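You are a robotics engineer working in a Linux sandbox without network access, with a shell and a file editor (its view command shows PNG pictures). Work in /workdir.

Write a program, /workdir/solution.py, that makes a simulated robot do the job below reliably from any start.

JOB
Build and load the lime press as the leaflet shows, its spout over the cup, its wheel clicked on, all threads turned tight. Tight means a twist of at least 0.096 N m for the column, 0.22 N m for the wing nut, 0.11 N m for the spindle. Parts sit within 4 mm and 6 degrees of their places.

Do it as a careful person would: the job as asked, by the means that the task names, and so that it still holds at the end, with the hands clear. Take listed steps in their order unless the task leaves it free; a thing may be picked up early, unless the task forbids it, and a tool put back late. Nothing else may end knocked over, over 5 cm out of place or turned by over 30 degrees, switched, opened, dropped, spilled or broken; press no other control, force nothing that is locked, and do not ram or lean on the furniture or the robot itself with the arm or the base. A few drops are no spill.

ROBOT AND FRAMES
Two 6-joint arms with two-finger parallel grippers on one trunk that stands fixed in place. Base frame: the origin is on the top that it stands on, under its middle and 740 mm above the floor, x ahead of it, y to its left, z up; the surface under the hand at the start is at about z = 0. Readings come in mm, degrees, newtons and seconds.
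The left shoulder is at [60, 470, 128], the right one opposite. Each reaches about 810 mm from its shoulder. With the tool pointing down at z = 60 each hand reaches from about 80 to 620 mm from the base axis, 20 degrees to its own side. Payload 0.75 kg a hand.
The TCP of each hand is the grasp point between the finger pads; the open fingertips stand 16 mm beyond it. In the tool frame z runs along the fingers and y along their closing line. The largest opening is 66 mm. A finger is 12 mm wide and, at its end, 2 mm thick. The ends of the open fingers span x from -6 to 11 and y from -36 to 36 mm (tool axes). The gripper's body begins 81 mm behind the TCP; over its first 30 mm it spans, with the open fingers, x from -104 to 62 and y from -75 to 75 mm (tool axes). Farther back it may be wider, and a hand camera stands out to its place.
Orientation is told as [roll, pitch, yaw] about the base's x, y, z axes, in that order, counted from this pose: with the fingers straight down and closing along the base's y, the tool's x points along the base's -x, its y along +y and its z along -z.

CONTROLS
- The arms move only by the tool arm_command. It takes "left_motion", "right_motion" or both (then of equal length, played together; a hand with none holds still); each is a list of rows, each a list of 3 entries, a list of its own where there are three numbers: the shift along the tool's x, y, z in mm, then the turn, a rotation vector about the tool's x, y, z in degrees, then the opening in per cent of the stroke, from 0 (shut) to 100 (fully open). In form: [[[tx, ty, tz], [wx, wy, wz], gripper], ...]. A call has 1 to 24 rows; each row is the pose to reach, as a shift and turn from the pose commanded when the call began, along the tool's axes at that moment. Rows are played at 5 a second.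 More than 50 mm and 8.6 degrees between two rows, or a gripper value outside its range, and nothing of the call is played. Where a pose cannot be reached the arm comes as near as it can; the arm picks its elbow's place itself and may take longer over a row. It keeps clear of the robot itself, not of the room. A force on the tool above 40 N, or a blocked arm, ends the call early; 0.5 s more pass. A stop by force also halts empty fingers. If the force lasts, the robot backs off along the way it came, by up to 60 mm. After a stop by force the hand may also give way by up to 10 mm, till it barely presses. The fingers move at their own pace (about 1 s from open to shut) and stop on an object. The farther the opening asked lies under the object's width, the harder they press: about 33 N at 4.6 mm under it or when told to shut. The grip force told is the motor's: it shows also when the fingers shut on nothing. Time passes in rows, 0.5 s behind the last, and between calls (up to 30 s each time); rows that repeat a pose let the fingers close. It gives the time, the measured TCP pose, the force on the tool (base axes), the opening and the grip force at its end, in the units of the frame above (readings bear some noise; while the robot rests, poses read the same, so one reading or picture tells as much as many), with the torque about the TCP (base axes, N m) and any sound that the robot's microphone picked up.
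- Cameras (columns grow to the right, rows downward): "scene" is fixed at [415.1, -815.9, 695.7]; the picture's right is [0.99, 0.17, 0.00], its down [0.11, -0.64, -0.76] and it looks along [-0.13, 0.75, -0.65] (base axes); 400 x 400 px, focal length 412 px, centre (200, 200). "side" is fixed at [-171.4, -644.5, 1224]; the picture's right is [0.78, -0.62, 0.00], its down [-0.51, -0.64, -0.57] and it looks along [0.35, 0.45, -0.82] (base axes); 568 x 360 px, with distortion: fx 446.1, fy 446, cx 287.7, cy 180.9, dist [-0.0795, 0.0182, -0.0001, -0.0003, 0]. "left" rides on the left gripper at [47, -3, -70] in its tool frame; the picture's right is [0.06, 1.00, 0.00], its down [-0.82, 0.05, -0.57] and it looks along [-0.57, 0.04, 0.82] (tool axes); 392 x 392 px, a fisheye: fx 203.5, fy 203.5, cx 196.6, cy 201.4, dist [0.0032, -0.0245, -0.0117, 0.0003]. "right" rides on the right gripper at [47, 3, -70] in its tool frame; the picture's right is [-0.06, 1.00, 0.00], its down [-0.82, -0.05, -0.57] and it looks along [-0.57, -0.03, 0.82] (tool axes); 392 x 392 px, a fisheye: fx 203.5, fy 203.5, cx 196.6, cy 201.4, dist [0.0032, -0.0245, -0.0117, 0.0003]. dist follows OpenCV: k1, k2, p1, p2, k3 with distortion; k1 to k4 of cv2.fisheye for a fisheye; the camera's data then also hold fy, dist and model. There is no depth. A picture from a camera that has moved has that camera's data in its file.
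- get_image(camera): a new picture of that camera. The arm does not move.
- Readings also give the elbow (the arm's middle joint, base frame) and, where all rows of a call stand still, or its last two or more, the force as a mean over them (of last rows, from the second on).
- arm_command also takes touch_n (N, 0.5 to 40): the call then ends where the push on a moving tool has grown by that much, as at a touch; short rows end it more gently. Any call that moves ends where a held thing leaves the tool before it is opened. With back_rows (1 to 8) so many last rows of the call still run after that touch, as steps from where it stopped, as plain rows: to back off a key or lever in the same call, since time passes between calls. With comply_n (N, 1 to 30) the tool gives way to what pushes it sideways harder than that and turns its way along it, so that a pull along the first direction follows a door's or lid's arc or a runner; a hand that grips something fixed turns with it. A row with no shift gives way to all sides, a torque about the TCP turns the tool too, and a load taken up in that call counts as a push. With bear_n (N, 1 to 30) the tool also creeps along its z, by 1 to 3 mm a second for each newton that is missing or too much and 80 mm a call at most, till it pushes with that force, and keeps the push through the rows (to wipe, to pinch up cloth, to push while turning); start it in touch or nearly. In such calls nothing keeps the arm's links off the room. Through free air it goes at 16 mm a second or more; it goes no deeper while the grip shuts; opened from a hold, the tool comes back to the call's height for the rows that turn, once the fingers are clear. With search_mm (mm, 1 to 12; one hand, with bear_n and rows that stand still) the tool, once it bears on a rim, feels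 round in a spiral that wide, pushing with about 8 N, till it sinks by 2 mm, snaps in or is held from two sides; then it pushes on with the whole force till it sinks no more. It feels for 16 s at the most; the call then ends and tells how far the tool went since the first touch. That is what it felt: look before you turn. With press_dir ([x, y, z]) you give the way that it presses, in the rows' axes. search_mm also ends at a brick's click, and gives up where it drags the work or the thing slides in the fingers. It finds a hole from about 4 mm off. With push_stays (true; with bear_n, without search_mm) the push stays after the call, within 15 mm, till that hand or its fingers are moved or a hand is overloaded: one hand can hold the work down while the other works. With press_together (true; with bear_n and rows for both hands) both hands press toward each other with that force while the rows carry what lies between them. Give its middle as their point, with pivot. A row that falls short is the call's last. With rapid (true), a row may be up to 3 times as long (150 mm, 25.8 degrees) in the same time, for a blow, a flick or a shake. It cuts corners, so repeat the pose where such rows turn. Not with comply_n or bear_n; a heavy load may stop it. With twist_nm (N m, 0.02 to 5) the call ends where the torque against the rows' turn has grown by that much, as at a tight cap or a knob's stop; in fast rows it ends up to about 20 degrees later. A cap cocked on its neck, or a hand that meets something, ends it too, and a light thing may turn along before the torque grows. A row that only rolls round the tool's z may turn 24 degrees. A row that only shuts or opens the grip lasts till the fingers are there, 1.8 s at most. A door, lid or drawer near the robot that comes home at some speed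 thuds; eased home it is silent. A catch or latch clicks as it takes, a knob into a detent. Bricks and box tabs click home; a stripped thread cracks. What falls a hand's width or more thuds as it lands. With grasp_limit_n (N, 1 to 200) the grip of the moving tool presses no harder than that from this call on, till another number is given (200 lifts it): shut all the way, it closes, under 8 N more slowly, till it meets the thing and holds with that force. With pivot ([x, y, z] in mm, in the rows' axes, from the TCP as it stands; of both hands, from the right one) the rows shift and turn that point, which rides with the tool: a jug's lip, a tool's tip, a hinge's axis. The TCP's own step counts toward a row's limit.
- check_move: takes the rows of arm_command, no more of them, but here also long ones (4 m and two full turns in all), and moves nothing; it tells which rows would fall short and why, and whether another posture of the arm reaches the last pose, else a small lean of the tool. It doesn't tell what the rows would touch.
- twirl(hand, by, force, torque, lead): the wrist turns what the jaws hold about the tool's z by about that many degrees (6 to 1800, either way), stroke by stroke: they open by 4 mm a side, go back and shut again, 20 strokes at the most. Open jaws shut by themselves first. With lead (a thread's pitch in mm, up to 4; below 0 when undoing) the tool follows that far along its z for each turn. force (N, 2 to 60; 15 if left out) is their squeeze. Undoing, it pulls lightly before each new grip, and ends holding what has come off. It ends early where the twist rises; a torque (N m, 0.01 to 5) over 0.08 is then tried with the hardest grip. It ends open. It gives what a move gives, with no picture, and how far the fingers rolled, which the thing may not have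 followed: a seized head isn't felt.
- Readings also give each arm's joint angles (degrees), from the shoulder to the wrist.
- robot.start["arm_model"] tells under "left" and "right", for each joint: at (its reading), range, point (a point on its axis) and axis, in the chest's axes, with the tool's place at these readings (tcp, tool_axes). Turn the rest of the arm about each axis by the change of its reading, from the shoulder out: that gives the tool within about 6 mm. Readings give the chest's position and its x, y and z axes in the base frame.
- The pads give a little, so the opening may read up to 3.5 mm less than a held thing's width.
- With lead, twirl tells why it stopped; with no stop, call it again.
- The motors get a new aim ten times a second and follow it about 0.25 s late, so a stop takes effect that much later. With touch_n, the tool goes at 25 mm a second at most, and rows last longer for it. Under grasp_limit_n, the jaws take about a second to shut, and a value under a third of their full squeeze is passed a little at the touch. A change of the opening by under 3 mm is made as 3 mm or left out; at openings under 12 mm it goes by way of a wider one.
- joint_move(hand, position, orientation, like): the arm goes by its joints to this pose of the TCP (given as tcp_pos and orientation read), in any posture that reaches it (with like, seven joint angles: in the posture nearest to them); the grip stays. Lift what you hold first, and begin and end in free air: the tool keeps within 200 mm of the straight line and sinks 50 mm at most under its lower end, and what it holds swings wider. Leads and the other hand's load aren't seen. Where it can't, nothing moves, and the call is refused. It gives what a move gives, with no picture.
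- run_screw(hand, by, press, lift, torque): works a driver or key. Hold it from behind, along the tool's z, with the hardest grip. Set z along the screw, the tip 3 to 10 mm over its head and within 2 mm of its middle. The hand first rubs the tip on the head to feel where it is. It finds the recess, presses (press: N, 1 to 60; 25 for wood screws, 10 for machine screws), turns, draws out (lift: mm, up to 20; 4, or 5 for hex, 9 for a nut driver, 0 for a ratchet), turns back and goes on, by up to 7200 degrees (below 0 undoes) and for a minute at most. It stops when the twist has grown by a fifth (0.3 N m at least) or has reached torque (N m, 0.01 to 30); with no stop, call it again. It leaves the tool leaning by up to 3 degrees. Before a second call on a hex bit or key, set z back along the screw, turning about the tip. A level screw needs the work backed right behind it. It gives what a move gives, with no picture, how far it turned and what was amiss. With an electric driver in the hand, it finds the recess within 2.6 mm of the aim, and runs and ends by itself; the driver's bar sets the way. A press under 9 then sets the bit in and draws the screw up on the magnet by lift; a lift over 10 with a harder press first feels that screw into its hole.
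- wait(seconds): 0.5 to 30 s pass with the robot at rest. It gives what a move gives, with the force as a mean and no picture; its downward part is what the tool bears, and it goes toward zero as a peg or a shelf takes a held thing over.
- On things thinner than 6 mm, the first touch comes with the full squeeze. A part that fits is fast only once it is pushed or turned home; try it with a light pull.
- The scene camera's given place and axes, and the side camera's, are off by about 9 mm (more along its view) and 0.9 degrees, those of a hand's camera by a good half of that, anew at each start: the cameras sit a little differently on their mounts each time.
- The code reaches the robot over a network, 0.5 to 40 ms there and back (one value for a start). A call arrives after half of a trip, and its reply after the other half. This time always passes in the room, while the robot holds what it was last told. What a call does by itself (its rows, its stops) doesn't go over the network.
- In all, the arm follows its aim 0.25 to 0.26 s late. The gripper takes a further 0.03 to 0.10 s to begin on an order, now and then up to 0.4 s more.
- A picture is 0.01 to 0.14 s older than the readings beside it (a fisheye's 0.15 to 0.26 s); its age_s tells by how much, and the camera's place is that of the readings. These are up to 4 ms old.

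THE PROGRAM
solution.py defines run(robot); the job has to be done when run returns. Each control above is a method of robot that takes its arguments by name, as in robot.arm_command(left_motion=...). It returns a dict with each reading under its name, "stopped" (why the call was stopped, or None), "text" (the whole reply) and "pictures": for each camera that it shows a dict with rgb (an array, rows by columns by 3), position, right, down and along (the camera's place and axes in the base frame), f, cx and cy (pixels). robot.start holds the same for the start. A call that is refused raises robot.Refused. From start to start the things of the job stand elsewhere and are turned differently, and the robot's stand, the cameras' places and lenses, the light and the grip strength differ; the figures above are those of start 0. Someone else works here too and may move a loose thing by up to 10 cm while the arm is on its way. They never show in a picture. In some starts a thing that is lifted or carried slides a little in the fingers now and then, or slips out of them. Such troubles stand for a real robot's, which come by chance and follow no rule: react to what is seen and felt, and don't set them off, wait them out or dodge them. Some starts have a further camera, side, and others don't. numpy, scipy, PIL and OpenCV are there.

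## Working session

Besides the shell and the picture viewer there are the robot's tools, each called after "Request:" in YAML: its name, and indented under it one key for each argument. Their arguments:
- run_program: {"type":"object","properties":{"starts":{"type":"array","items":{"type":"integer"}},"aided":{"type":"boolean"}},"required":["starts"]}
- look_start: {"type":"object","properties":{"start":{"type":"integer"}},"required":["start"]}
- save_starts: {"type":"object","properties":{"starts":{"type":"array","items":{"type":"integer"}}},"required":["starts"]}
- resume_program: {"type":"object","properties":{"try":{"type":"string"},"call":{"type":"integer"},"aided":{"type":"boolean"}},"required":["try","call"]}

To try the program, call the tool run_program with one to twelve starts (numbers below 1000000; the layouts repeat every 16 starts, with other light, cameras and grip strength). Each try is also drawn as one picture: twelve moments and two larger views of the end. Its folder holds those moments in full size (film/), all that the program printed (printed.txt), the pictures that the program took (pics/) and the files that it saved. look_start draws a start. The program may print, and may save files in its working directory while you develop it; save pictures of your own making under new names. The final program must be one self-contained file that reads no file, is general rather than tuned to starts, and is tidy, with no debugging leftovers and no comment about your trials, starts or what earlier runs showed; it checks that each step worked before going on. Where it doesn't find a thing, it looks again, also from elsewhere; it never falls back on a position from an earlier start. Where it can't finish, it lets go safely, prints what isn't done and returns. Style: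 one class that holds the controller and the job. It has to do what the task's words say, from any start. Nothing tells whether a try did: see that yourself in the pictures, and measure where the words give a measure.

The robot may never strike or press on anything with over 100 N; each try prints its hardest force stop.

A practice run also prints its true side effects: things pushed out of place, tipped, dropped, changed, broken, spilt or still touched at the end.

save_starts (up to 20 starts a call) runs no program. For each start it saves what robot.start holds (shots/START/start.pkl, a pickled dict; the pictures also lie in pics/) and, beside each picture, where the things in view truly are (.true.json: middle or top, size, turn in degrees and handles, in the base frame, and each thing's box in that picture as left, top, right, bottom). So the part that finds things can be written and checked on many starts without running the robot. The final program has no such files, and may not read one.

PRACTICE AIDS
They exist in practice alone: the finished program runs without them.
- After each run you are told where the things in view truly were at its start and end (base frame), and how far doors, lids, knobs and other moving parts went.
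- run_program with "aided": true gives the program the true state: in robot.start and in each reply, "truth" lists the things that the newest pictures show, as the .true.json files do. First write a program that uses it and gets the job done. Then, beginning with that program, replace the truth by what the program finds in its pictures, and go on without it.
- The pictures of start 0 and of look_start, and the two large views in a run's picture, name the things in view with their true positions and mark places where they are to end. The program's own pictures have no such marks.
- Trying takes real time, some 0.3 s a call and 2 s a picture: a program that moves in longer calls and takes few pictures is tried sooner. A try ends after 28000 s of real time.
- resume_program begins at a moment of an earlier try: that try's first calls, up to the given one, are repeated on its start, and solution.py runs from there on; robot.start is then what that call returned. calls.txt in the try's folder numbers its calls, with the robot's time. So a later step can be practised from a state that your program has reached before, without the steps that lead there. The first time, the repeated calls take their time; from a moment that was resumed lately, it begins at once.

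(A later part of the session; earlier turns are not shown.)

```bash
cd /workdir; cat src/c_parts.py src/d_search.py
```

```text
# ---------------------------------------------------------------- the parts (origin under the middle)

def shape(*solids, rims=(), hollow=None, cue=None, mark=None, period=0, lies=None, rests=()):
    """hollow: radius, floor and top of a well. cue: the material that shows on the solid mark (or on all).

    period: the turn about z after which it looks the same, 0 if round. lies: its tilt when on its side.
    rests: for bright steel, the tilts and heights of its middle at which it can lie on the table and the boards.
    """
    height, solids[0].hollow = max(body.high[2] for body in solids), hollow
    return Data(solids=solids, rims=rims, hollow=hollow, cue=cue, marks=[mark] if mark else solids, period=period,
                lies=lies, rests=rests, height=height, middle=Z * height / 2)


def wing(side):
    rim = ((7.5, 1), (13.3, 3.2), (19.5, 11.5), (18.6, 17.8), (15.2, 20.6), (10.5, 18), (7.3, 10))
    return solid([[side * x, y, z] for x, z in rim for y in (-1.6, 1.6)])


PLATE_TOP, RING_AT, PRESS_AT, STUD_SPAN, STUD_TOP = 18.0, -45.1, 22.9, 70.0, 34.0
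PEDESTAL = cylinder(30, PLATE_TOP, 60, (PRESS_AT, 0))
STUDS = [cylinder(3.7, PLATE_TOP, STUD_TOP, (PRESS_AT, side * STUD_SPAN)) for side in (1, -1)]
PLATE = box((-76.6, 76.6), (-99.1, 99.1), (10.6, PLATE_TOP))
BASE = shape(box((-78, 78), (-100, 100), (0, PLATE_TOP)), PEDESTAL, cylinder(27, PLATE_TOP, 25, (RING_AT, 0)), *STUDS)
LEAFLET = shape(solid([[x, y, z] for x, z in ((182, 0), (332, 260), (420, 0), (420, 260)) for y in (-232, 228)]))
BLOCK_HOLE = np.array([101.0, -60.0, 41.0])
BLOCK = shape(box((-19.4, 19.4), (-19.4, 19.4), (-31, 0)),
              rims=[circle(6.3, 0), circle(27.4, 0, count=4) @ turn(Z * 45)])
TRAY = shape(box((-135, 135), (-120, 120), (0, 10)), solid(BLOCK.solids[0].corners + BLOCK_HOLE),
             *(box((8, 52), (y - 4, y + 4), (10, 22)) for y in (-45, 45)),
             *(cylinder(4, 10, 25, (x, 88)) for x in (-95, -35)), cue="tray")
TABLE = box((-900, 900), (-900, 900), (-50, 0))
MAST = [cylinder(62, 0, 10), cylinder(60, 10, 45), cylinder(28, 45, 700)]
COLUMN_PLACES = np.array([[100.0, 85.0, 10.0], [100.0, 25.0, 10.0]])
BOARD = shape(box((-135, 135), (-120, 120), (0, 10)), cue="white")

SHAPES = {
    "cup": shape(cylinder(21.9, 0, 36), rims=[circle(21.9, 36), circle(18.9, 36)], cue="blue", mark=cylinder(21, 20, 36)),
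    "pan": shape(cylinder(41.9, 8.3, 27), cylinder(33, 0, 8.3), box((38, 59.5), (-6.2, 6.2), (11, 18.6)),
                 rims=[circle(41.5, 27)], hollow=(41.1, 11.2, 27), cue="grey", period=360),
    "disc": shape(cylinder(25.3, 1.5, 8), rims=[circle(4.6, 8)], cue="black"),
    "basket": shape(cylinder(29.2, 0, 62), rims=[circle(28.8, 62)], hollow=(27.6, 0, 62), cue="grey",
                    mark=cylinder(29, 45, 62)),
    "lime": shape(cylinder(22.6, 0, 12), rims=[circle(20.7, 12)], cue="green"),
    "plunger": shape(cylinder(25.3, 0.5, 10), cylinder(8.7, 10, 56), rims=[circle(8.7, 56)], cue="wood",
                     mark=cylinder(25, 6, 14)),
    "column": shape(cylinder(9.6, 0, 138.5), cylinder(3.9, 138.5, 167), rims=[circle(9.6, 138.5)], cue="steel",
                    mark=cylinder(9.6, 136, 144), lies=90, rests=((90, 9.6), (90, 19.6), (85, 15), (95, 15))),
    "crossbar": shape(box((-88, 88), (-15, 15), (0, 12)), cylinder(11.9, 12, 18), cue="red", period=180,
                      rims=[circle(6.7, 18), *(circle(4.4, 12, (x, 0)) for x in (-STUD_SPAN, STUD_SPAN))]),
    "washer": shape(cylinder(11, 0, 3), rims=[circle(4.85, 3)], cue="steel"),
    "nut": shape(cylinder(7.8, 0, 9.6), wing(1), wing(-1), cue="brass", period=180, lies=90),
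    "spindle": shape(cylinder(5.8, 0, 50), cylinder(14, 50, 66), cylinder(5.6, 66, 78), cue="steel", lies=81,
                     rests=((81, 12), (81, 22), (69, 19), (93.5, 15.3))),
    "wheel": shape(solid(circle(28, 0), circle(28, 17), circle(26.3, 20), circle(22, 22)), cue="black"),
}
TOP_RIMS = {"washer": ((11, 3),), "nut": ((7.8, 9.6), (4.2, 9.6)), "spindle": ((14, 66), (5.6, 78))}


def crossbar_with(fitted):
    """The crossbar on the columns' studs, with the round bodies of parts on it, each given as kind and place."""
    studs = [(side * STUD_SPAN, 0) for side in (1, -1)]
    solids = [*SHAPES["crossbar"].solids, *(cylinder(3.9, 12, 28.5, at) for at in studs)]
    rims = [circle(6.7, 18), circle(11.9, 18), *(circle(3.6, 28.5, at) for at in studs),
            np.array([[-88.0, -15, 12], [88, -15, 12], [88, 15, 12], [-88, 15, 12]])]
    for kind, at in fitted:
        solids += [solid(body.corners + at) for body in SHAPES[kind].solids[:1 if kind == "nut" else None]]
        rims += [circle(radius, z) + at for radius, z in TOP_RIMS[kind]]
    return shape(*solids, rims=rims)


PAD = np.array([3.0, 0.0, 16.5])
ANY_SPIN, LEANS, STEEP_LEANS = range(0, 360, 15), (0, 10, -10, 20, -20, 30, -30, 38, 46), (48, 56, 64, 75, 90, -48, -56, -64)


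def grips(point, width, depth, squeeze=200, spins=ANY_SPIN, leans=LEANS, gap=16, cost=0, side=0, low=False):
    """Tool poses in a part's axes that hold it at a point, with the fingertips reaching depth beyond it.

    With a side of 90 or -90 the fingers close along the part's own axis. A low grip needs the tips on the floor.
    """
    return [Data(tool=pose(point - axes @ (PAD - Z * depth), axes), point=point, lean=lean, width=width, squeeze=squeeze,
                 depth=depth, low=low, opening=min(OPEN, width + gap), cost=cost + 0.25 * abs(lean))
            for spin in spins for lean in leans for axes in [turn(X * side) @ tool_axes(spin, lean)]]


GRIPS = {
    "cup": grips(Z * 27, 43.8, 11, squeeze=9),
    "pan": [grip for at in range(50, 320, 20)
            for grip in grips(turn(Z * at) @ [41.2, 0, 22], 1.6, 6, spins=(at + 90, at - 90), leans=LEANS[:7], gap=20)],
    "disc": grips(Z * 5.5, 50.6, 4, gap=12, leans=LEANS[:8]),
    "basket": grips(Z * 50, 58.4, 11, squeeze=20),
    "lime": grips(Z * 9, 45.2, 4, squeeze=5, leans=LEANS[:8]),
    "plunger": grips(Z * 49, 17.4, 8),
    "column": grips(Z * 126, 19.2, 13, leans=LEANS + STEEP_LEANS[:5]),
    "crossbar": grips(Z * 6.5, 30, 6, spins=(0, 180)),
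    "washer": grips(Z * 1.5, 22, 3.5, low=True),
    "nut": (grips(Z * 5.5, 15.6, 4, spins=(0, 180))
            + grips(Z * 13, 39, 4.5, spins=(90, 270), leans=LEANS + STEEP_LEANS + (-75, -90), gap=12)
            + grips(Z * 13.5, 38, 9.5, spins=(75, 105, 255, 285), leans=STEEP_LEANS + (-75, -90), gap=12, cost=45, low=True)
            + [grip for side in (90, -90) for depth in (4.5, -1)
               for grip in grips(Z * 4.8, 9.6, depth, spins=(0, 180), leans=range(-45, 46, 15), gap=12, cost=10 - 2 * depth, side=side)]),
    "spindle": grips(Z * 58, 28, 8, leans=LEANS + STEEP_LEANS) + grips(Z * 38, 11.6, 4, leans=(64, 75, 90), gap=12, cost=40),
    "wheel": grips(Z * 12, 56, 8),
}


def base_edges(eye):
    """The edges at which the base's red falls off: round the plate, at the ring and at the studs."""
    plate = line_edges(hull(PLATE.corners, eye), PLATE.centre, eye, spacing=0.018)
    pieces = [plate[(np.abs(plate[:, 0, 0]) < 68) | (np.abs(plate[:, 0, 1]) < 90)]]
    out = circle(1, 0)
    along, near = np.cross(Z, out), out @ (eye - X * RING_AT) > 25
    for radius, side in ((24.0, -1), (26.7, 1)):
        points = X * RING_AT + out * radius + Z * (PLATE_TOP + 7.3 * (near == (side < 0)))[:, None]
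        pieces.append(np.stack([points, points + 0.3 * along, points + 0.3 * side * out], 1))
    for stud in STUDS:
        edges = line_edges(hull(stud.corners, eye), stud.centre, eye)
        pieces.append(np.stack([edges[:, 0], edges[:, 1], 2 * edges[:, 0] - edges[:, 2]], 1))
    edges = np.vstack(pieces)
    return edges[~hidden(edges[:, 0], eye, PEDESTAL)]


# ---------------------------------------------------------------- room that the hand needs

def lattice(xs, ys, zs, spacing=16):
    axes = [np.linspace(low, high, int((high - low) / spacing) + 2) for low, high in (xs, ys, zs)]
    points = np.array(list(itertools.product(*axes)))
    return points[((points == points.min(0)) | (points == points.max(0))).any(1)]


HAND_POINTS = np.vstack([lattice((-42, 24), (-76, 76), (-110, -76)), lattice((-104, -42), (-24, 24), (-145, -84)),
                         lattice((30, 62), (-12, 12), (-96, -70)), lattice((-30, 30), (-30, 30), (-200, -125), 25)])
FINGER_POINTS = np.vstack([lattice((back, front), (0, thick), (z, z + 0.01), 10)[::2] for z, back, front, thick in (
    (16.5, -1, 9, 2), (8, -4, 10, 4), (0, -7, 11, 7), (-12, -14, 12, 11), (-25, -22, 14, 14), (-40, -31, 17, 17),
    (-56, -40, 20, 19))])


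def finger_points(width):
    right = FINGER_POINTS + Y * width / 2
    return np.vstack([right, right * [1, -1, 1]])


def surface_points(solids):
    points = []
    for body in solids:
        corners = body.corners[::max(1, len(body.corners) // 20)]
        for edge in ConvexHull(corners).simplices[:, :2]:
            a, b = corners[edge]
            points.append(np.linspace(a, b, int(norm(a - b) / 14) + 2))
    return np.unique(np.round(np.vstack(points), 1), axis=0)


def distance_to(obstacles, points):
    """The least distance of the points from any of these (frame, solids), at most 60 mm."""
    least = 60.0
    for frame, solids in obstacles:
        local = (points - frame[:3, 3]) @ frame[:3, :3]
        for body in solids:
            near = local[((local > body.low - least) & (local < body.high + least)).all(1)]
            if len(near):
                gaps = (near @ body.faces[:, :3].T + body.faces[:, 3]).max(1)
                if body.hollow:
                    radius, floor, _ = body.hollow
                    gaps = np.maximum(gaps, np.minimum(radius - np.hypot(*near[:, :2].T), near[:, 2] - floor))
                least = min(least, gaps.min())
            if least < 0:
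                return least
    return least


def distance_to_link(points, a, b):
    along = np.clip((points - a) @ (b - a) / norm(b - a) ** 2, 0, 1)
    return np.linalg.norm(points - a - along[:, None] * (b - a), axis=1).min()


def site(position, entry, step=2.0, release=0.0, yaw=0, sink=3.0, push=9.0, on=None, high=False, play=0.0,
         slack=(3, 3.5, 3.5, 5, 4)):
    """A seat in the base's axes, entered at the height entry; the hand lets go at the height release.

    The hand aims up to push past the entry. The load is in when it has sunk by sink; else it is tried a step aside.
    on: the loose part that it lies in. high: it is on the crossbar. play: how far a part can lie off its middle.
    slack: how far a part may be seen aside, above, below, tilted and turned, and still count as seated.
    """
    return Data(at=pose(position, turn(Z * yaw)), entry=entry, step=step, release=release, sink=sink, push=push, on=on,
                play=play, slack=np.array(slack, float), high=high)


# How a threaded part is held (height on it, depth of the fingertips, shift along the pads, width, the widths that
# tell a good hold, opening, squeeze), its pitch, the rise of torque that tells the end of its thread and the torque,
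# over the wrist's friction, that is tight.
THREADS = {
    "column": Data(height=126, depth=13, shift=0, width=19.2, held=(17, 21), opening=31, squeeze=16, pitch=1.25,
                   notice=0.06, tight=0.12),
    "nut": Data(height=6, depth=8, shift=1.5, width=15.6, held=(13.8, 16.2), opening=52, squeeze=200, pitch=1.25,
                notice=0.07, tight=0.31),
    "spindle": Data(height=58, depth=8, shift=0, width=28, held=(25.5, 31.5), opening=44, squeeze=14, pitch=5,
                    notice=0.08, tight=0.19),
}


# ---------------------------------------------------------------- finding parts in pictures

def ramp(values, low, high):
    return np.clip((values - low) / (high - low), 0, 1)


def white_of(views):
    """The colour of a white-grey surface in a camera's pictures, from its least warm bright pixels."""
    colours = np.log(np.vstack([view.rgb[view.blocked == 0] for view in views]) + 4.0)
    level = np.percentile(colours[:, 1], 75)
    colours = colours[(colours[:, 1] > np.median(colours[:, 1])) & (colours.max(1) < np.log(250))]
    warmth = colours[:, 0] - colours[:, 2]
    white = np.median(colours[warmth <= np.percentile(warmth, 8)], 0)
    return np.clip(white - white[1], [-0.08, 0, -0.2], [0.13, 0, 0.05]) + level


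def cue_image(view, cue):
    """How much each pixel looks like a material."""
    logs = np.log(cv2.GaussianBlur(view.rgb.astype(np.float32), (0, 0), 0.6) + 4) - view.arm.white.astype(np.float32)
    light = logs[..., 1]
    red, blue = logs[..., 0] - light, logs[..., 2] - light
    neutral = ramp(red - blue, 0.4, 0.24) * ramp(blue - red, 0.4, 0.25)
    brown = ramp(red - blue, 0.3, 0.45) * ramp(red + blue, 0.25, 0.15) * ramp(red, 0.05, 0.15)
    return dict(blue=ramp(blue - red, 0.2, 0.45), green=ramp(red, 0.06, -0.03) * ramp(blue, -0.2, -0.45),
                red=ramp(red + blue, 0.2, 0.45), brass=ramp(blue + 0.3 * red, -0.38, -0.6) * ramp(red, -0.02, 0.05),
                black=neutral * ramp(light, -0.55, -0.9), steel=neutral * ramp(light, -1.5, -1.1),
                grey=neutral * ramp(light, -0.05, -0.3) * ramp(light, -1.5, -1.1),
                white=neutral * ramp(light, -0.4, -0.15), wood=brown * ramp(light, 0.0, -0.2) * ramp(red + blue, -0.04, -0.1),
                tray=brown * ramp(red + blue, -0.09, -0.04) * ramp(light, -0.05, -0.25))[cue]


GRID_STEP = 2.0
GRID = np.stack(np.meshgrid(np.arange(-60, 640, GRID_STEP), np.arange(-600, 600, GRID_STEP), indexing="ij"), -1)


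def plan_view(views, cue, height, window=np.s_[:]):
    """A cue on a level plane, as all views together show it, and how well each place is seen."""
    points = np.dstack([GRID[window], np.full(GRID[window].shape[:2], float(height))])
    total, seen = 0.0, 0.0
    for view in views:
        pixels, ray = project(view, points), view.camera[:3, 3] - points
        distance = np.linalg.norm(ray, axis=2)
        weight = (sample(view.blocked, pixels, 1) == 0) * ramp(ray[..., 2] / distance, 0.4, 1) ** 2 * (300 / distance) ** 2
        total, seen = total + weight * sample(cue_image(view, cue), pixels), seen + weight
    return (total / (seen + 1e-3)).astype(np.float32), seen


def clear_sight(points, eye, obstacles):
    """Whether each point can be seen from the eye past these (frame, solids)."""
    clear = np.ones(len(points), bool)
    for frame, solids in obstacles:
        local, start = (points - frame[:3, 3]) @ frame[:3, :3], (eye - frame[:3, 3]) @ frame[:3, :3]
        low, high = np.minimum(local.min(0, initial=1e4), start), np.maximum(local.max(0, initial=-1e4), start)
        for body in solids:
            if (body.high > low).all() and (body.low < high).all():
                past = ~hidden(local + 2 * unit(start - local), start, body)
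                if body.hollow:
                    radius, floor, top = body.hollow
                    at_top = local + (start - local) * ((top - local[:, 2]) / (start[2] - local[:, 2]))[:, None]
                    past |= (np.hypot(*at_top[:, :2].T) < radius) & (np.hypot(*local[:, :2].T) < radius) & (local[:, 2] > floor - 3)
                clear &= past
    return clear


def fit_part(form, guess, views, doubt, reaches, wobble=0.12, hiding=()):
    """Lays a shape on its edges in the views. doubt: how far the guess may be off (shift and turn)."""
    middle, gleams = place(guess, form.middle), form.rests and abs(guess[2, 2]) < 0.5
    hiding = [(inverse(guess) @ frame, solids) for frame, solids in hiding]

    def frame_of(x):
        return moved(swung(guess, middle, x[3:6]), x[:3])

    def frames_of(x):
        frame = frame_of(x)
        return [pose(rotation=turn([*x[6 + 2 * index:][:2], 0])) @ inverse(view.camera) @ frame
                for index, view in enumerate(views)]

    def edges(eye):
        found = gleam(form, eye, guess[2, :3]) if gleams else outline(form, eye)
        clear = clear_sight(found[:, 0], eye, hiding)
        return found[clear] if clear.any() else found

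    sights = [Data(lens=view.lens, image=grey_image(view.rgb) if gleams else view.image, blocked=view.blocked, edges=edges)
              for view in views]
    information = np.eye(6 + 2 * len(views)) / (wobble if len(views) > 1 else 0.01) ** 2
    information[:6, :6] = np.diag(np.asarray(doubt, float) ** -2) if np.ndim(doubt) == 1 else np.linalg.inv(doubt)
    result = fit(sights, frames_of, information, reaches)
    result.frame, result.doubt = frame_of(result.x), np.linalg.inv(result.information)[:6, :6]
    return result


def edges_met(view, field, edges, shifts):
    """How well edge samples, moved by each of the shifts, meet the edges of a view."""
    along = unit(project(view, edges[:, 1]) - project(view, edges[:, 0]))
    direction = np.c_[along[:, 1] ** 2 - along[:, 0] ** 2, -2 * along[:, 0] * along[:, 1]]
    return (sample(field, project(view, edges[:, 0] + shifts[:, None])) * direction).sum((1, 2))


def best_shifts(form, guesses, views, span, hiding=(), count=3):
    """The frames near the guesses at which a shape's outline meets most edges; span is the range in x, y, z."""
    axes = [np.arange(-(half // 1.5), half // 1.5 + 1) * 1.5 for half in span]
    shifts = np.array(list(itertools.product(*axes)))
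    scores = np.zeros((len(guesses), len(shifts)))
    for view in views:
        eye, field = view.camera[:3, 3], edge_field(view.image) * (view.blocked == 0)[..., None]
        for guess, score in zip(guesses, scores):
            edges = place(guess, outline(form, place(inverse(guess), eye), spacing=0.016))
            edges = edges[clear_sight(edges[:, 0], eye, hiding)]
            score += edges_met(view, field, edges, shifts) / (len(edges) + 20)
    found = []
    for _ in range(count):
        guess, shift = np.unravel_index(scores.argmax(), scores.shape)
        found.append(moved(guesses[guess], shifts[shift]))
        scores[guess, np.linalg.norm(shifts - shifts[shift], axis=1) < 3.5] = -np.inf
    return found


def refit(form, guesses, views, span, tilt, hiding=(), wobble=0.12):
    """The best fit of a shape near any of the guesses; tilt is how far these may be turned out of level."""
    doubt = (2, 2, min(2.0, span[2] + 0.5), tilt, tilt, 6)
    fits = [fit_part(form, frame, views, doubt, (4, 2.5, 2) if tilt < 2 else (6, 4, 2.5, 2), wobble, hiding)
            for frame in best_shifts(form, guesses, views, span, hiding, 3 if len(guesses) == 1 else 6)]
    return max(fits, key=lambda result: result.support)


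def aim_spout(form, frame, views, hiding=()):
    """Fits the pan anew after turning it so that its spout meets most edges."""
    guesses = [frame @ pose(rotation=turn(Z * yaw)) for yaw in np.arange(0, 360, 1.5)]
    scores = np.zeros(len(guesses))
    for view in views:
        field = edge_field(view.image) * (view.blocked == 0)[..., None]
        for index, guess in enumerate(guesses):
            eye = place(inverse(guess), view.camera[:3, 3])
            edges = line_edges(hull(form.solids[2].corners, eye), form.solids[2].centre, eye, spacing=0.006)
            edges = place(guess, edges[~hidden(edges[:, 0], eye, form.solids[0])])
            scores[index] += edges_met(view, field, edges, np.zeros((1, 3)))[0]
    best = guesses[np.argmax(scores + 0.5 * (np.roll(scores, 1) + np.roll(scores, -1)))]
    return fit_part(form, best, views, (1, 1, 0.5, 0.3, 0.3, 2), (2.5, 2), hiding=hiding)


def lying_steel(form, frame, views, floors, hiding=(), span=13.5, yaws=range(0, 360, 8)):
    """The pose of a steel part on its side, found by its grey bands; floors are what it may lie on."""
    fields = [slope_field(grey_image(view.rgb)) * (view.blocked == 0)[..., None] for view in views]

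    def match(guess, shifts):
        total = 0.0
        for view, field in zip(views, fields):
            eye = view.camera[:3, 3]
            edges = place(guess, gleam(form, place(inverse(guess), eye), guess[2, :3], 0.016))
            edges = edges[clear_sight(edges[:, 0], eye, hiding)]
            at = project(view, edges)
            inward = unit(at[:, 1] - at[:, 0])[:, ::-1] * [1, -1]
            inward *= np.sign(((at[:, 2] - at[:, 0]) * inward).sum(1, keepdims=True))
            total += (sample(field, project(view, edges[:, 0] + shifts[:, None])) * inward).sum((1, 2)) / (len(edges) + 10)
        return total / len(views)

    steps = np.arange(-span, span + 1, 1.5)
    shifts, fits = np.array(list(itertools.product(steps, steps, [0]))), []
    for tilt, height in form.rests:
        middle = np.r_[place(frame, form.middle)[:2], height]
        guesses = [pose(middle - axes @ form.middle, axes) for yaw in yaws for axes in [turn(Z * yaw) @ turn(Y * tilt)]]
        scores = np.array([match(guess, shifts) for guess in guesses])
        guess, shift = np.unravel_index(scores.argmax(), scores.shape)
        result = fit_part(form, moved(guesses[guess], shifts[shift]), views, (2, 2, 0.7, 0.7, 0.7, 5), (4, 2.5, 2), hiding=hiding)
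        points = place(result.frame, surface_points(form.solids))
        along = (points - result.frame[:3, 3]) @ result.frame[:3, 2] / form.height
        gaps = [abs(distance_to(floors, points[end])) for end in (along < 0.5, along > 0.5)]
        result.support = match(result.frame, np.zeros((1, 3)))[0] - 0.15 - 0.1 * ramp(max(gaps), 2, 5)
        fits.append(result)
    return max(fits, key=lambda result: result.support)


def levelled(form, frame):
    return pose(place(frame, form.middle) - form.middle, turn(Z * heading(frame[:3, 0])))


def rest_near(form, frame, views, floors, hiding=(), span=9):
    """The pose in which a loose part rests, found anew round an earlier estimate."""
    middle, axis = place(frame, form.middle), frame[:3, 2]
    if abs(axis[2]) < 0.6 and form.rests:
        return lying_steel(form, frame, views, floors, hiding)
    if abs(axis[2]) < 0.6:
        rolls = (-16, 0, 16) if form.period else (0,)
        guesses = [swung(swung(frame, middle, axis * roll), middle, Z * yaw) for roll in rolls for yaw in range(0, 360, 15)]
        rough = best_shifts(form, guesses, views, (4.5, 4.5, 3), hiding, 4)
        return refit(form, rough + [frame], views, (span, span, 4.5), 6, hiding)
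    if form.height > 100:
        return refit(form, [pose(middle - form.middle)], views, (span + 4, span + 4, 1.5), 0.4, hiding)
    level = levelled(form, frame)
    result = refit(form, [frame, level], views, (span, span, 6), 6, hiding)
    if result.support < 0.6:
        tipped = [swung(level, middle, turn(Z * side) @ X * 15) for side in range(0, 360, 45)]
        result = max(result, refit(form, tipped, views, (span + 4, span + 4, 7.5), 6, hiding), key=lambda each: each.support)
    flat = refit(form, [levelled(form, result.frame)], views, (3, 3, 3), 0.4, hiding)
    if flat.support > 0.9 * result.support:
        result = flat
    return aim_spout(form, result.frame, views, hiding) if form.period == 360 else result


def colour_match(form, frame, views):
    """How much of a shape's own material the views show inside its outline."""
    values = []
    for view in views:
        inside = paint(np.zeros_like(view.blocked), view.lens, inverse(view.camera) @ frame, form.marks)
        values.append(cue_image(view, form.cue)[(inside > 0) & (view.blocked == 0)])
    values = np.hstack(values)
    return float(values.mean()) if len(values) else 0.0


def find_patch(views, cue, height, closing, free=lambda point: True):
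    """The frame of the largest oblong of a material, with x along its long side."""
    window = np.s_[::2, ::2]
    patch = (plan_view(views, cue, height, window)[0] > 0.45).astype(np.uint8)
    patch = cv2.morphologyEx(patch, cv2.MORPH_OPEN, np.ones((3, 3), np.uint8))
    patch = cv2.morphologyEx(patch, cv2.MORPH_CLOSE, np.ones((closing, closing), np.uint8))
    patch = cv2.morphologyEx(patch, cv2.MORPH_OPEN, np.ones((11, 11), np.uint8))
    count, labels = cv2.connectedComponents(patch)
    patches = [GRID[window][labels == label] for label in range(1, count)]
    patches = [points for points in patches if len(points) > 1000 and free(np.r_[points.mean(0), height])]
    if not patches:
        return None
    points = max(patches, key=len)
    centre, size, yaw = cv2.minAreaRect(points.astype(np.float32))
    return pose([*centre, 0], turn(Z * (yaw + 90 * (size[0] < size[1]))))


def resting(form, tilt):
    """The shape on a floor at height 0, its middle over the origin; when tilted its top points along x."""
    axes = turn(Y * tilt) @ turn(Z * 90 * (tilt % 180 > 0))
    low = min((body.corners @ axes[2]).min() for body in form.solids)
    return pose(-axes @ form.middle * [1, 1, 0] - Z * low, axes)


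def laid(form, frame, point, yaw):
    """A frame turned to a yaw and set to rest on a level floor, its middle over the point and any wings level."""
    lying, axes = abs(frame[2, 2]) < 0.6, frame[:3, :3]
    axes = turn(Z * (yaw - heading(axes[:, 2 if lying else 0]))) @ axes
    axes = turn_onto(axes[:, 2], turn(Z * yaw) @ turn(Y * (form.lies if lying else 0)) @ Z) @ axes
    if form.period:
        axes = turn_onto(axes[:, 0], unit(axes[:, 0] * [1, 1, 0])) @ axes
    low = min((body.corners @ axes[2]).min() for body in form.solids)
    return pose(point - axes @ form.middle * [1, 1, 0] - Z * low, axes)


def likely_places(form, views, tilts, levels):
    """Poses at which the shape's material stands out from its surroundings, as (contrast, frame)."""
    found = []
    for tilt, floor in itertools.product(tilts, levels):
        rest = resting(form, tilt)
        marks = [place(rest, body.corners) for body in (form.solids if tilt else form.marks)]
        plan, seen = plan_view(views, form.cue, floor + np.vstack(marks)[:, 2].mean() + 2)
        period = 360 if tilt % 180 else form.period
        yaws = np.arange(0, period, 15) if period else [0]
        half = int(np.abs(np.vstack(marks)[:, :2]).max() / GRID_STEP) + 8
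        scores = []
        for yaw in yaws:
            inside = np.zeros((2 * half + 1,) * 2, np.uint8)
            for mark in marks:
                cells = (mark @ turn(Z * yaw).T)[:, 1::-1] / GRID_STEP + half
                cv2.fillConvexPoly(inside, cv2.convexHull(np.round(cells * 4).astype(np.int32)), 1, shift=2)
            around = grown(inside, 5) - grown(inside, 1)
            scores.append(cv2.filter2D(plan, -1, inside / inside.sum() - around / around.sum(), borderType=cv2.BORDER_REPLICATE))
        score = np.max(scores, 0) * (seen > 0.15)
        for _ in range(14):
            cell = np.unravel_index(score.argmax(), score.shape)
            if score[cell] > 0.1:
                yaw = yaws[np.argmax([each[cell] for each in scores])]
                found.append((score[cell], pose([*GRID[cell], floor], turn(Z * yaw)) @ rest))
            cv2.circle(score, (int(cell[1]), int(cell[0])), int(0.6 * half), 0, -1)
    return sorted(found, key=lambda entry: -entry[0])


def best_views(form, frame, views, count):
    """Those views that show most of a shape, and largest."""
    def worth(view):
        points = place(frame, np.vstack([body.corners for body in form.marks]))
        free = (sample(view.blocked, project(view, points), 1) == 0).mean()
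        return free ** 2 / norm(points.mean(0) - view.camera[:3, 3]) if free > 0.4 else 0
    return [view for view in sorted(views, key=worth, reverse=True)[:count] if worth(view) > 0]


def sightings(form, views, tilts, levels, free, floors, known):
    """Likely poses of a shape at free places, the best match first; known things are left out of the views."""
    masked = []
    for view in views:
        cover = np.zeros_like(view.blocked)
        for frame, solids in known:
            paint(cover, view.lens, inverse(view.camera) @ frame, solids)
        masked.append(Data(**{**vars(view), "blocked": view.blocked | grown(cover, 2)}))
    found = []
    places = [entry for entry in likely_places(form, masked, tilts, levels) if free(place(entry[1], form.middle))]
    for contrast, frame in places[:8]:
        showing = best_views(form, frame, masked, 3)
        if not showing:
            continue
        if form.rests and abs(frame[2, 2]) < 0.6:
            yaws = heading(frame[:3, 2]) + np.array([-10, 0, 10, 170, 180, 190])
            result = lying_steel(form, frame, showing, floors, span=15, yaws=yaws)
        else:
            result = refit(form, [frame], showing, (9, 9, 7.5), 2 if form.height > 100 else 7, wobble=0.25)
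        if free(place(result.frame, form.middle)):
            found.append(Data(frame=result.frame, match=contrast + 1.5 * result.support, contrast=contrast, support=result.support))
    return sorted(found, key=lambda entry: -entry.match)
```

```bash
cd /workdir; cat src/m_motion.py src/n_sight.py src/o_stock.py
```

```text
class Trouble(Exception):
    """A step has not come out as it should."""


class Missing(Trouble):
    """A part is nowhere to be seen."""


ARM_DOUBT = np.array([1.2, 0.7, 0.7, 2, 2, 2, 4, 4, 5, 0.5, 0.5, 0.5])
POSTURE_DOUBT = 0.1
STOCK = ("crossbar", "column", "column", "cup", "lime", "lime", "plunger", "wheel", "disc", "pan", "basket", "nut", "nut",
         "washer", "washer", "spindle")


class LimePress:
    def __init__(self, robot):
        self.robot = robot
        self.reply = robot.start
        self.arms = {}
        for index, hand in enumerate(HANDS):
            picture = robot.start["pictures"][hand]
            left, _, right = np.linalg.svd(np.array([picture[key] for key in ("right", "down", "along")]).T)
            self.arms[hand] = Data(
                name=hand, side=1 - 2 * index, errors=slice(12 * index, 12 * index + 12),
                shoulder=np.round(robot.start["chest position"]) + robot.start["arm_model"][hand]["point"][1],
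                lens=Data(f=picture["f"], centre=np.array([picture["cx"], picture["cy"]]), dist=picture["dist"]),
                mount=inverse(self.read_pose(hand)) @ pose(picture["position"], left @ right),
                play=np.zeros(6), white=None, local=np.zeros(6), opening=OPEN, load=None, hold=None, grip=None)
        self.errors = np.zeros(27)
        self.doubt = np.diag(np.r_[ARM_DOUBT, ARM_DOUBT, 15, 15, 4] ** 2)
        self.base_guess = self.busy = None
        self.drift = np.eye(4)
        self.clicked = self.started = False
        self.boards, self.parts = {}, []

    # ------------------------------------------------------------ where the arms are

    def read_pose(self, hand):
        roll, pitch, yaw = self.reply[hand + "_orientation"]
        return pose(self.reply[hand + "_tcp_pos"], turn(Z * yaw) @ turn(Y * pitch) @ turn(X * roll) @ DOWN)

    def read_joints(self, arm):
        return joints_for(arm.shoulder, self.read_pose(arm.name))

    def offsets(self, arm):
        return self.errors[arm.errors][:6] + arm.local

    def joints(self, arm):
        return self.read_joints(arm) + self.offsets(arm)

    def tool(self, arm):
        return forward(arm.shoulder, self.joints(arm))

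    def width(self, arm):
        return self.reply[arm.name + "_grip_width"]

    def base(self, errors=None):
        x, y, yaw = (self.errors if errors is None else errors)[24:]
        return nudged(self.base_guess, np.array([x, y, 0, 0, 0, yaw]))

    def press(self):
        """The frame of the base, drifted to where the last look at the crossbar has shown it."""
        return self.drift @ self.base()

    def pressed(self, arm):
        """Whether the force on the tool is more than the joints' friction feigns."""
        return norm(self.reply[arm.name + "_ft_force"]) > 14

    # ------------------------------------------------------------ moving

    def send(self, arm, rows, **options):
        rows = [[row[:3, 3].tolist(), turn_vector(row[:3, :3]).tolist(), arm.opening / OPEN * 100] for row in rows]
        self.reply = self.robot.arm_command(**{arm.name + "_motion": rows}, **options)
        self.clicked |= any(sound in str(self.reply.get("heard")) for sound in ("snap", "click"))
        if arm.load and (self.width(arm) < arm.grip.width - 4.5 or "left the tool" in str(self.reply["stopped"])):
            self.lose(arm)
        return not self.reply["stopped"] and "out of reach" not in self.reply["text"]

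    def lose(self, arm):
        """Notes that the load has fallen: back to where it came from, onto its seat or somewhere under the hand."""
        part, middle = arm.load, place(self.tool(arm) @ arm.hold, arm.load.shape.middle)
        part.hints = [frame for frame in (part.source, self.goal(part)) if norm(place(frame, part.shape.middle) - middle) < 60]
        part.frame, part.fallen = pose([*middle[:2], 5]), True
        arm.load = arm.hold = None
        arm.play = -sag(arm.shoulder, self.read_joints(arm))
        raise Trouble(f"the {part.kind} has slipped out of the fingers")

    def run_joints(self, arm, track, contact=False, **options):
        """Follows joint angles, leading each joint by its sag and by the play that friction causes."""
        last, play = self.read_joints(arm), arm.play
        aims = [forward(arm.shoulder, last + sag(arm.shoulder, last) + play)]
        limit = 3 if options.get("rapid") else 1
        for q in np.array(track) - self.offsets(arm):
            play = play + (np.sign(q - last) * JOINT_PLAY - play) * ramp(np.abs(q - last), 0.015, 0.045)
            last, aim = q, q + sag(arm.shoulder, q) + play
            before = aims[-1]
            step = difference(forward(arm.shoulder, aim), before)
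            count = int(max(norm(step[:3]) / 49, norm(step[3:]) / 8.4) / limit) + 1
            aims += [nudged(before, step * (index + 1) / count) for index in range(count)]
        for first in range(0, len(aims) - 1, 24):
            arrived = self.send(arm, [inverse(aims[first]) @ row for row in aims[first + 1:first + 25]], **options)
            if not arrived:
                break
        now = self.read_joints(arm)
        lead = aim - now - sag(arm.shoulder, now)
        if not arrived:
            arm.play = -sag(arm.shoulder, now) if self.reply["stopped"] else np.zeros(6)
        else:
            arm.play = lead if contact or self.pressed(arm) else np.clip(lead, -1.15 * JOINT_PLAY, 1.15 * JOINT_PLAY)
        return arrived

    def paced(self, arm, joints_at, pace, ease=True):
        """Rows along a way, none longer than pace, the last ones shorter."""
        samples = [forward(arm.shoulder, joints_at(part)) for part in np.linspace(0, 1, 9)]
        steps = np.array([difference(b, a) for a, b in zip(samples, samples[1:])])
        count = 8 * max(np.linalg.norm(steps[:, :3], axis=1).max() / pace,
                        np.linalg.norm(steps[:, 3:], axis=1).max() / min(15.0, pace / 3))
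        parts = list(np.linspace(0, 1, int(count) + 2)[1:])
        if ease:
            parts[-1:] = [1 - 0.4 / len(parts), 1 - 0.12 / len(parts), 1]
        return [joints_at(part) for part in parts]

    def slide(self, arm, goal, pace=20.0, **options):
        """Moves the tool on a straight line."""
        start = self.tool(arm)
        step = difference(goal, start)
        track = self.paced(arm, lambda part: joints_for(arm.shoulder, nudged(start, step * part)), pace)
        return self.run_joints(arm, track, **options)

    def grip(self, arm, width, **options):
        arm.opening = float(np.clip(width, 0, OPEN))
        self.send(arm, [np.eye(4)], **options)

    # ------------------------------------------------------------ finding a way

    def furniture(self):
        """The mast, the boards and the base with the leaflet behind it, each as (frame, solids), its flat plate first."""
        found = [(np.eye(4), MAST)] + [(board.frame, board.shape.solids) for board in self.boards.values()]
        return found + ([] if self.base_guess is None else [(self.base(), BASE.solids + LEAFLET.solids)])

    def placed(self, without=()):
        return [(part.frame, part.shape.solids) for part in self.parts
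                if part.frame is not None and not any(part is other for other in without)]

    def obstacles(self, without=()):
        return self.furniture() + self.placed(without)

    def clearance(self, arm, q, obstacles, carried):
        """The room around the hand, the forearm and the carried points (tool axes) at these joint angles."""
        elbow, wrist, _, tool = arm_frames(arm.shoulder, q)
        points = place(tool, np.vstack([HAND_POINTS, carried]))
        forearm = np.linspace(wrist, elbow, 20) - Z * 32
        beside, above = np.linalg.norm(points[:, :2] - arm.shoulder[:2], axis=1) - 100, points[:, 2] - 80
        own = min(np.hypot(beside.clip(0), above.clip(0)).min() - 5, distance_to_link(points, arm.shoulder, elbow) - 35)
        return min(distance_to(obstacles, np.vstack([points, forearm])), points[:, 2].min(), own)

    def allowed(self, arm, tool):
        """Asks the robot whether it lets the arm come so near to its own body."""
        if norm((tool[:3, 3] - arm.shoulder)[:2]) > 330:
            return True
        q = joints_for(arm.shoulder, tool) - self.offsets(arm)
        row = inverse(self.read_pose(arm.name)) @ forward(arm.shoulder, q + sag(arm.shoulder, q))
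        rows = [[row[:3, 3].tolist(), turn_vector(row[:3, :3]).tolist(), 100]]
        return "no clear posture" not in self.robot.check_move(**{arm.name + "_motion": rows})["text"]

    def carried_points(self, arm):
        points = finger_points(self.width(arm))
        return np.vstack([points, place(arm.hold, surface_points(arm.load.shape.solids))]) if arm.load else points

    def travel(self, arm, goal, pace=48.0):
        """Takes the hand to a pose by the shortest of several arches that leaves room all round."""
        if self.busy not in (None, arm):
            self.park(self.busy)
        self.busy, arm.local = arm, np.zeros(6)
        obstacles, carried = self.obstacles([arm.load]), self.carried_points(arm)
        ends = self.joints(arm), joints_for(arm.shoulder, goal)
        frames = [forward(arm.shoulder, q) for q in ends]

        def raised(frame, height, pull):
            inward = unit((arm.shoulder - frame[:3, 3]) * [1, 1, 0])
            pull = min(pull, max(0.0, norm((arm.shoulder - frame[:3, 3])[:2]) - 280))
            frame = moved(frame, Z * max(0.0, height - frame[2, 3]) + inward * pull)
            for _ in range(20):
                if norm(frame[:3, 3] - HAND_LENGTH * frame[:3, 2] - arm.shoulder) < 597:
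                    break
                frame = moved(frame, inward * 8)
            return np.clip(joints_for(arm.shoulder, frame), *JOINT_LIMITS)

        def length(a, b):
            return max(norm(forward(arm.shoulder, a)[:3, 3] - forward(arm.shoulder, b)[:3, 3]),
                       2.5 * np.abs(a - b).max())

        wanted = [min(30.0, self.clearance(arm, q, obstacles, carried)) - 1.5 for q in ends]
        lowest = min(frame[2, 3] for frame in frames)
        routes = [list(ends)] + [[ends[0], *(raised(frame, height, pull) for frame in frames), ends[1]]
                                 for height in lowest + np.array([20, 50, 90, 130, 180, 240]) for pull in (0, 70, 160)]
        best, best_cost = None, np.inf
        for total, route in sorted(((sum(map(length, r, r[1:])), r) for r in routes), key=lambda entry: entry[0]):
            cost, gone = total, 0.0
            for a, b in zip(route, route[1:]):
                span = length(a, b)
                count = int(span / 14) + 1
                for part in (np.arange(count) + 0.5) / count:
                    if cost >= best_cost:
                        break
                    at = gone + part * span
                    need = min(30.0, wanted[0] + 0.15 * at, wanted[1] + 0.15 * (total - at))
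                    room = self.clearance(arm, a + part * (b - a), obstacles, carried)
                    cost += 0.5 * max(0.0, need - room) ** 2 + 3000 * (room < min(4.0, need))
                gone += span
            if cost < best_cost:
                best, best_cost = route, cost
        if best_cost > 3000:
            raise Trouble(f"the {arm.name} arm finds no free way")
        track = []
        for a, b in zip(best, best[1:]):
            if b is best[-1] or length(a, b) > 1:
                track += self.paced(arm, lambda part: a + part * (b - a), pace, ease=b is best[-1])
        if not self.run_joints(arm, track, rapid=True) and norm(self.tool(arm)[:3, 3] - goal[:3, 3]) > 12:
            raise Trouble(f"the {arm.name} arm has been stopped on its way")

    def facing(self, arm, azimuth, radius, height, lean=0.0, roll=0.0):
        """A pose given from the arm's shoulder, with the azimuth counted towards the other arm."""
        yaw = -arm.side * azimuth
        position = arm.shoulder * [1, 1, 0] + turn(Z * yaw) @ [radius, 0, height]
        return pose(position, tool_axes(yaw + roll, lean))

    def park(self, arm):
        self.travel(arm, self.facing(arm, 10, 270, 230))
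        self.busy = None

    # ------------------------------------------------------------ looking

    def look(self, arm):
        self.reply = self.robot.wait(seconds=0.5)
        rgb = self.robot.get_image(camera=arm.name)["pictures"][arm.name]["rgb"]
        view = Data(arm=arm, lens=arm.lens, rgb=rgb, image=colour_image(rgb), joints=self.read_joints(arm),
                    width=self.width(arm), local=arm.local)
        return self.aligned(view)

    def camera(self, view, errors, local):
        own = errors[view.arm.errors]
        return forward(view.arm.shoulder, view.joints + own[:6] + local) @ nudged(view.arm.mount, own[6:])

    def aligned(self, view):
        """Brings a view's camera pose and the mask of its own gripper up to date."""
        view.camera = self.camera(view, self.errors, view.local)
        view.mount = nudged(view.arm.mount, self.errors[view.arm.errors][6:])
        view.blocked = grown(gripper_mask(view.lens, view.mount, view.width, view.rgb.shape[:2]), 3)
        return view

    def learn_mount(self, arm, views):
        """Finds how the camera sits on the gripper from the outlines of the fingers."""
        sights = [Data(lens=arm.lens, image=dark_image(view.rgb), blocked=0 * view.blocked,
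                       edges=lambda eye, width=view.width: finger_edges(width)) for view in views]
        prior = np.diag(ARM_DOUBT[6:] ** -2)
        result = fit(sights, lambda x: [inverse(nudged(arm.mount, x))] * len(views), prior, (30, 20, 12, 6, 3, 2))
        if result.support > 0.4:
            own = slice(arm.errors.start + 6, arm.errors.stop)
            self.errors[own] = result.x
            self.doubt[own, own] = np.linalg.inv(result.information) + np.diag([0.2, 0.2, 0.5, 0.1, 0.1, 0.1]) ** 2

    def learn_from_base(self, view, reaches=(6, 4, 2.5), hiding=()):
        """Refines the errors of the arm and the place of the base from the base's edges in a view.

        Tells whether the base has been found, or None if too little of it shows.
        """
        blocked = self.aligned(view).blocked.copy()
        for frame, solids in hiding:
            paint(blocked, view.lens, inverse(view.camera) @ frame, solids)
        information = np.eye(33) / POSTURE_DOUBT ** 2
        information[:27, :27] = np.linalg.inv(self.doubt)

        def frames_of(x):
            errors = self.errors + x[:27]
            return [inverse(self.camera(view, errors, x[27:])) @ self.base(errors)]

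        sight = Data(lens=view.lens, image=red_image(view.rgb), blocked=grown(blocked, 3), edges=base_edges)
        result = fit([sight], frames_of, information, reaches)
        if result.count < 30 or result.support < 0.45:
            return False if result.count > 60 and result.support < 0.3 else None
        self.errors = self.errors + result.x[:27]
        self.doubt = np.linalg.inv(result.information)[:27, :27]
        view.local = result.x[27:]
        self.aligned(view)
        self.follow_base()
        return True

    def follow_base(self):
        for part in self.parts:
            if part.seat is not None:
                part.frame = self.press() @ part.seat

    def survey(self, arm, shift=0):
        """Views of the arm's half of the table."""
        views = []
        for azimuth, radius, lean in ((48, 440, 8), (46, 290, 0), (14, 290, 0), (20, 440, 5)):
            with contextlib.suppress(Trouble):
                self.travel(arm, self.facing(arm, azimuth + shift, radius, 245, lean))
                views.append(self.look(arm))
        return views

    def look_round(self, shift):
        return [view for arm in self.arms.values() for view in self.survey(arm, shift)]

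    def viewpoint(self, target, yaw, lean, distance):
        """The tool pose that shows a point at this distance from the camera, clear of the fingers."""
        axes = tool_axes(yaw, lean)
        return pose(target - axes @ ([47, 0, -70] + distance * unit([-0.3, 0, 1])), axes)

    def calibrate(self):
        """Looks the table over, finds the base and learns from it how far the arms' readings are off."""
        left, right = self.arms.values()
        views = []
        for arm in (left, right):
            own = self.survey(arm)
            self.learn_mount(arm, own)
            arm.white = white_of([self.aligned(view) for view in own])
            views += own
        self.place_base(views)
        for arm in (right, left):
            for roll, lean, distance in ((0, 12, 300), (55, 10, 280), (0, 30, 300)):
                views.append(self.view_base(arm, roll, lean, distance, 225))
            self.park(arm)
        for view in views[:8]:
            self.learn_from_base(view, (10, 6, 4, 2.5))
        return [self.aligned(view) for view in views]

    def find_base_again(self, arm):
        """Looks at the base from farther off and, where it has been moved, takes up its new place."""
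        views, self.drift = [], np.eye(4)
        self.doubt[24:, 24:] += np.diag([10, 10, 4]) ** 2
        for roll in (0, 40, -40):
            views.append(self.view_base(arm, roll, 15, 330, 280))
            if sum(bool(view.fitted) for view in views) > 1:
                return
        before = self.base_guess, self.errors.copy(), self.doubt.copy()
        with contextlib.suppress(Trouble):
            self.place_base(views)
            if sum(bool(self.learn_from_base(view, (22, 14, 8, 5, 3, 2.5), self.in_view(None))) for view in views) > 1:
                return
        self.base_guess, self.errors, self.doubt = before
        self.follow_base()

    def place_base(self, views):
        """Takes a first guess of the base's place from its red plate."""
        patch = find_patch(views, "red", PLATE_TOP, 4)
        if patch is None:
            raise Trouble("the base is not to be seen")
        self.base_guess = pose(patch[:3, 3], turn(Z * wrap(heading(patch[:3, 1]), 180)))
        self.errors[24:], self.doubt[24:], self.doubt[:, 24:] = 0, 0, 0
        self.doubt[24:, 24:] = np.diag([15, 15, 4]) ** 2

    def view_base(self, arm, roll, lean, distance, lowest):
        middle = place(self.base(), [0, 0, PLATE_TOP])
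        azimuth = heading(middle - arm.shoulder)
        goal = self.viewpoint(middle, azimuth - arm.side * roll, lean, distance)
        goal = moved(goal, Z * max(0.0, lowest - goal[2, 3]))
        while reach_to_spare(arm.shoulder, goal) < 5 and norm((goal[:3, 3] - arm.shoulder)[:2]) > 350:
            goal = moved(goal, turn(Z * azimuth) @ X * -10)
        self.travel(arm, goal)
        view = self.look(arm)
        view.fitted = self.learn_from_base(view, (22, 14, 8, 5, 3, 2.5), self.in_view(None) if self.started else ())
        return view

    # ------------------------------------------------------------ finding the parts

    def take_stock(self, views):
        """Notes where the boards and all parts lie."""
        for kind, form, closing in (("board", BOARD, 4), ("tray", TRAY, 11)):
            patch = find_patch(views, form.cue, 10, closing, self.is_free)
            if patch is not None:
                guesses = [patch @ pose(rotation=turn(Z * yaw)) for yaw in (0, 90, 180, 270)]
                fits = [fit_part(form, guess, best_views(form, guess, views, 4), (10, 10, 0.3, 0.1, 0.1, 4),
                                 (12, 8, 4, 2.5), 0.25) for guess in guesses]
                self.boards[kind] = Data(frame=max(fits, key=lambda result: result.support).frame, shape=form)
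        for kind in STOCK:
            part = Data(kind=kind, shape=SHAPES[kind], frame=None, site=None, seat=None, source=None, hints=None,
                        misses=[], failures=[], fallen=False, attempt=0)
            self.parts.append(part)
            part.frame = next(iter(self.spot(part, views)), None)

    def is_free(self, point, part=None):
        """Whether a loose part may lie here: not under the leaflet, within the press or within another part."""
        x, y, _ = place(inverse(self.base()), point)
        others = self.placed([part]) + [(self.base(), BASE.solids[1:] if part and part.fallen else BASE.solids)]
        return (not (x > 186 and abs(y) < 212 + 35 * (x > 200)) and distance_to(others, point[None]) > 3
                and all(norm(point[:2] - arm.shoulder[:2]) > 105 for arm in self.arms.values())
                and point[0] > (-50 if self.started else 70) and abs(point[1]) < 590 and norm(point[:2]) > 70
                and not (part and sum(norm(point - miss) < 15 for miss in part.misses) > 1))

    def spot(self, part, views):
        """The free places at which the views may show a part, the likeliest first."""
        if not views:
            return []
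        form = part.shape
        known = self.placed([part]) + [(self.base(), (BASE.solids[1:] if part.fallen and form.cue != "red" else BASE.solids) + LEAFLET.solids)]
        if form.cue == "steel" and "board" in self.boards:
            known.append((self.boards["board"].frame, BOARD.solids))
        tilts = (form.lies,) if part.kind == "spindle" else (0, form.lies) if form.lies and (part.fallen or part.kind == "nut") else (0,)
        levels = (5, 20) if part.fallen else (20,) if part.kind == "washer" else (5,)
        found = sightings(form, views, tilts, levels, lambda point: self.is_free(point, part), self.floors(), known)
        frames = [entry.frame for entry in found]
        if part.kind == "column" and "tray" in self.boards:
            stands = [pose(point) for point in place(self.boards["tray"].frame, COLUMN_PLACES)]
            frames = [frame for frame in stands if self.is_free(place(frame, form.middle), part)] + frames
        return frames
```

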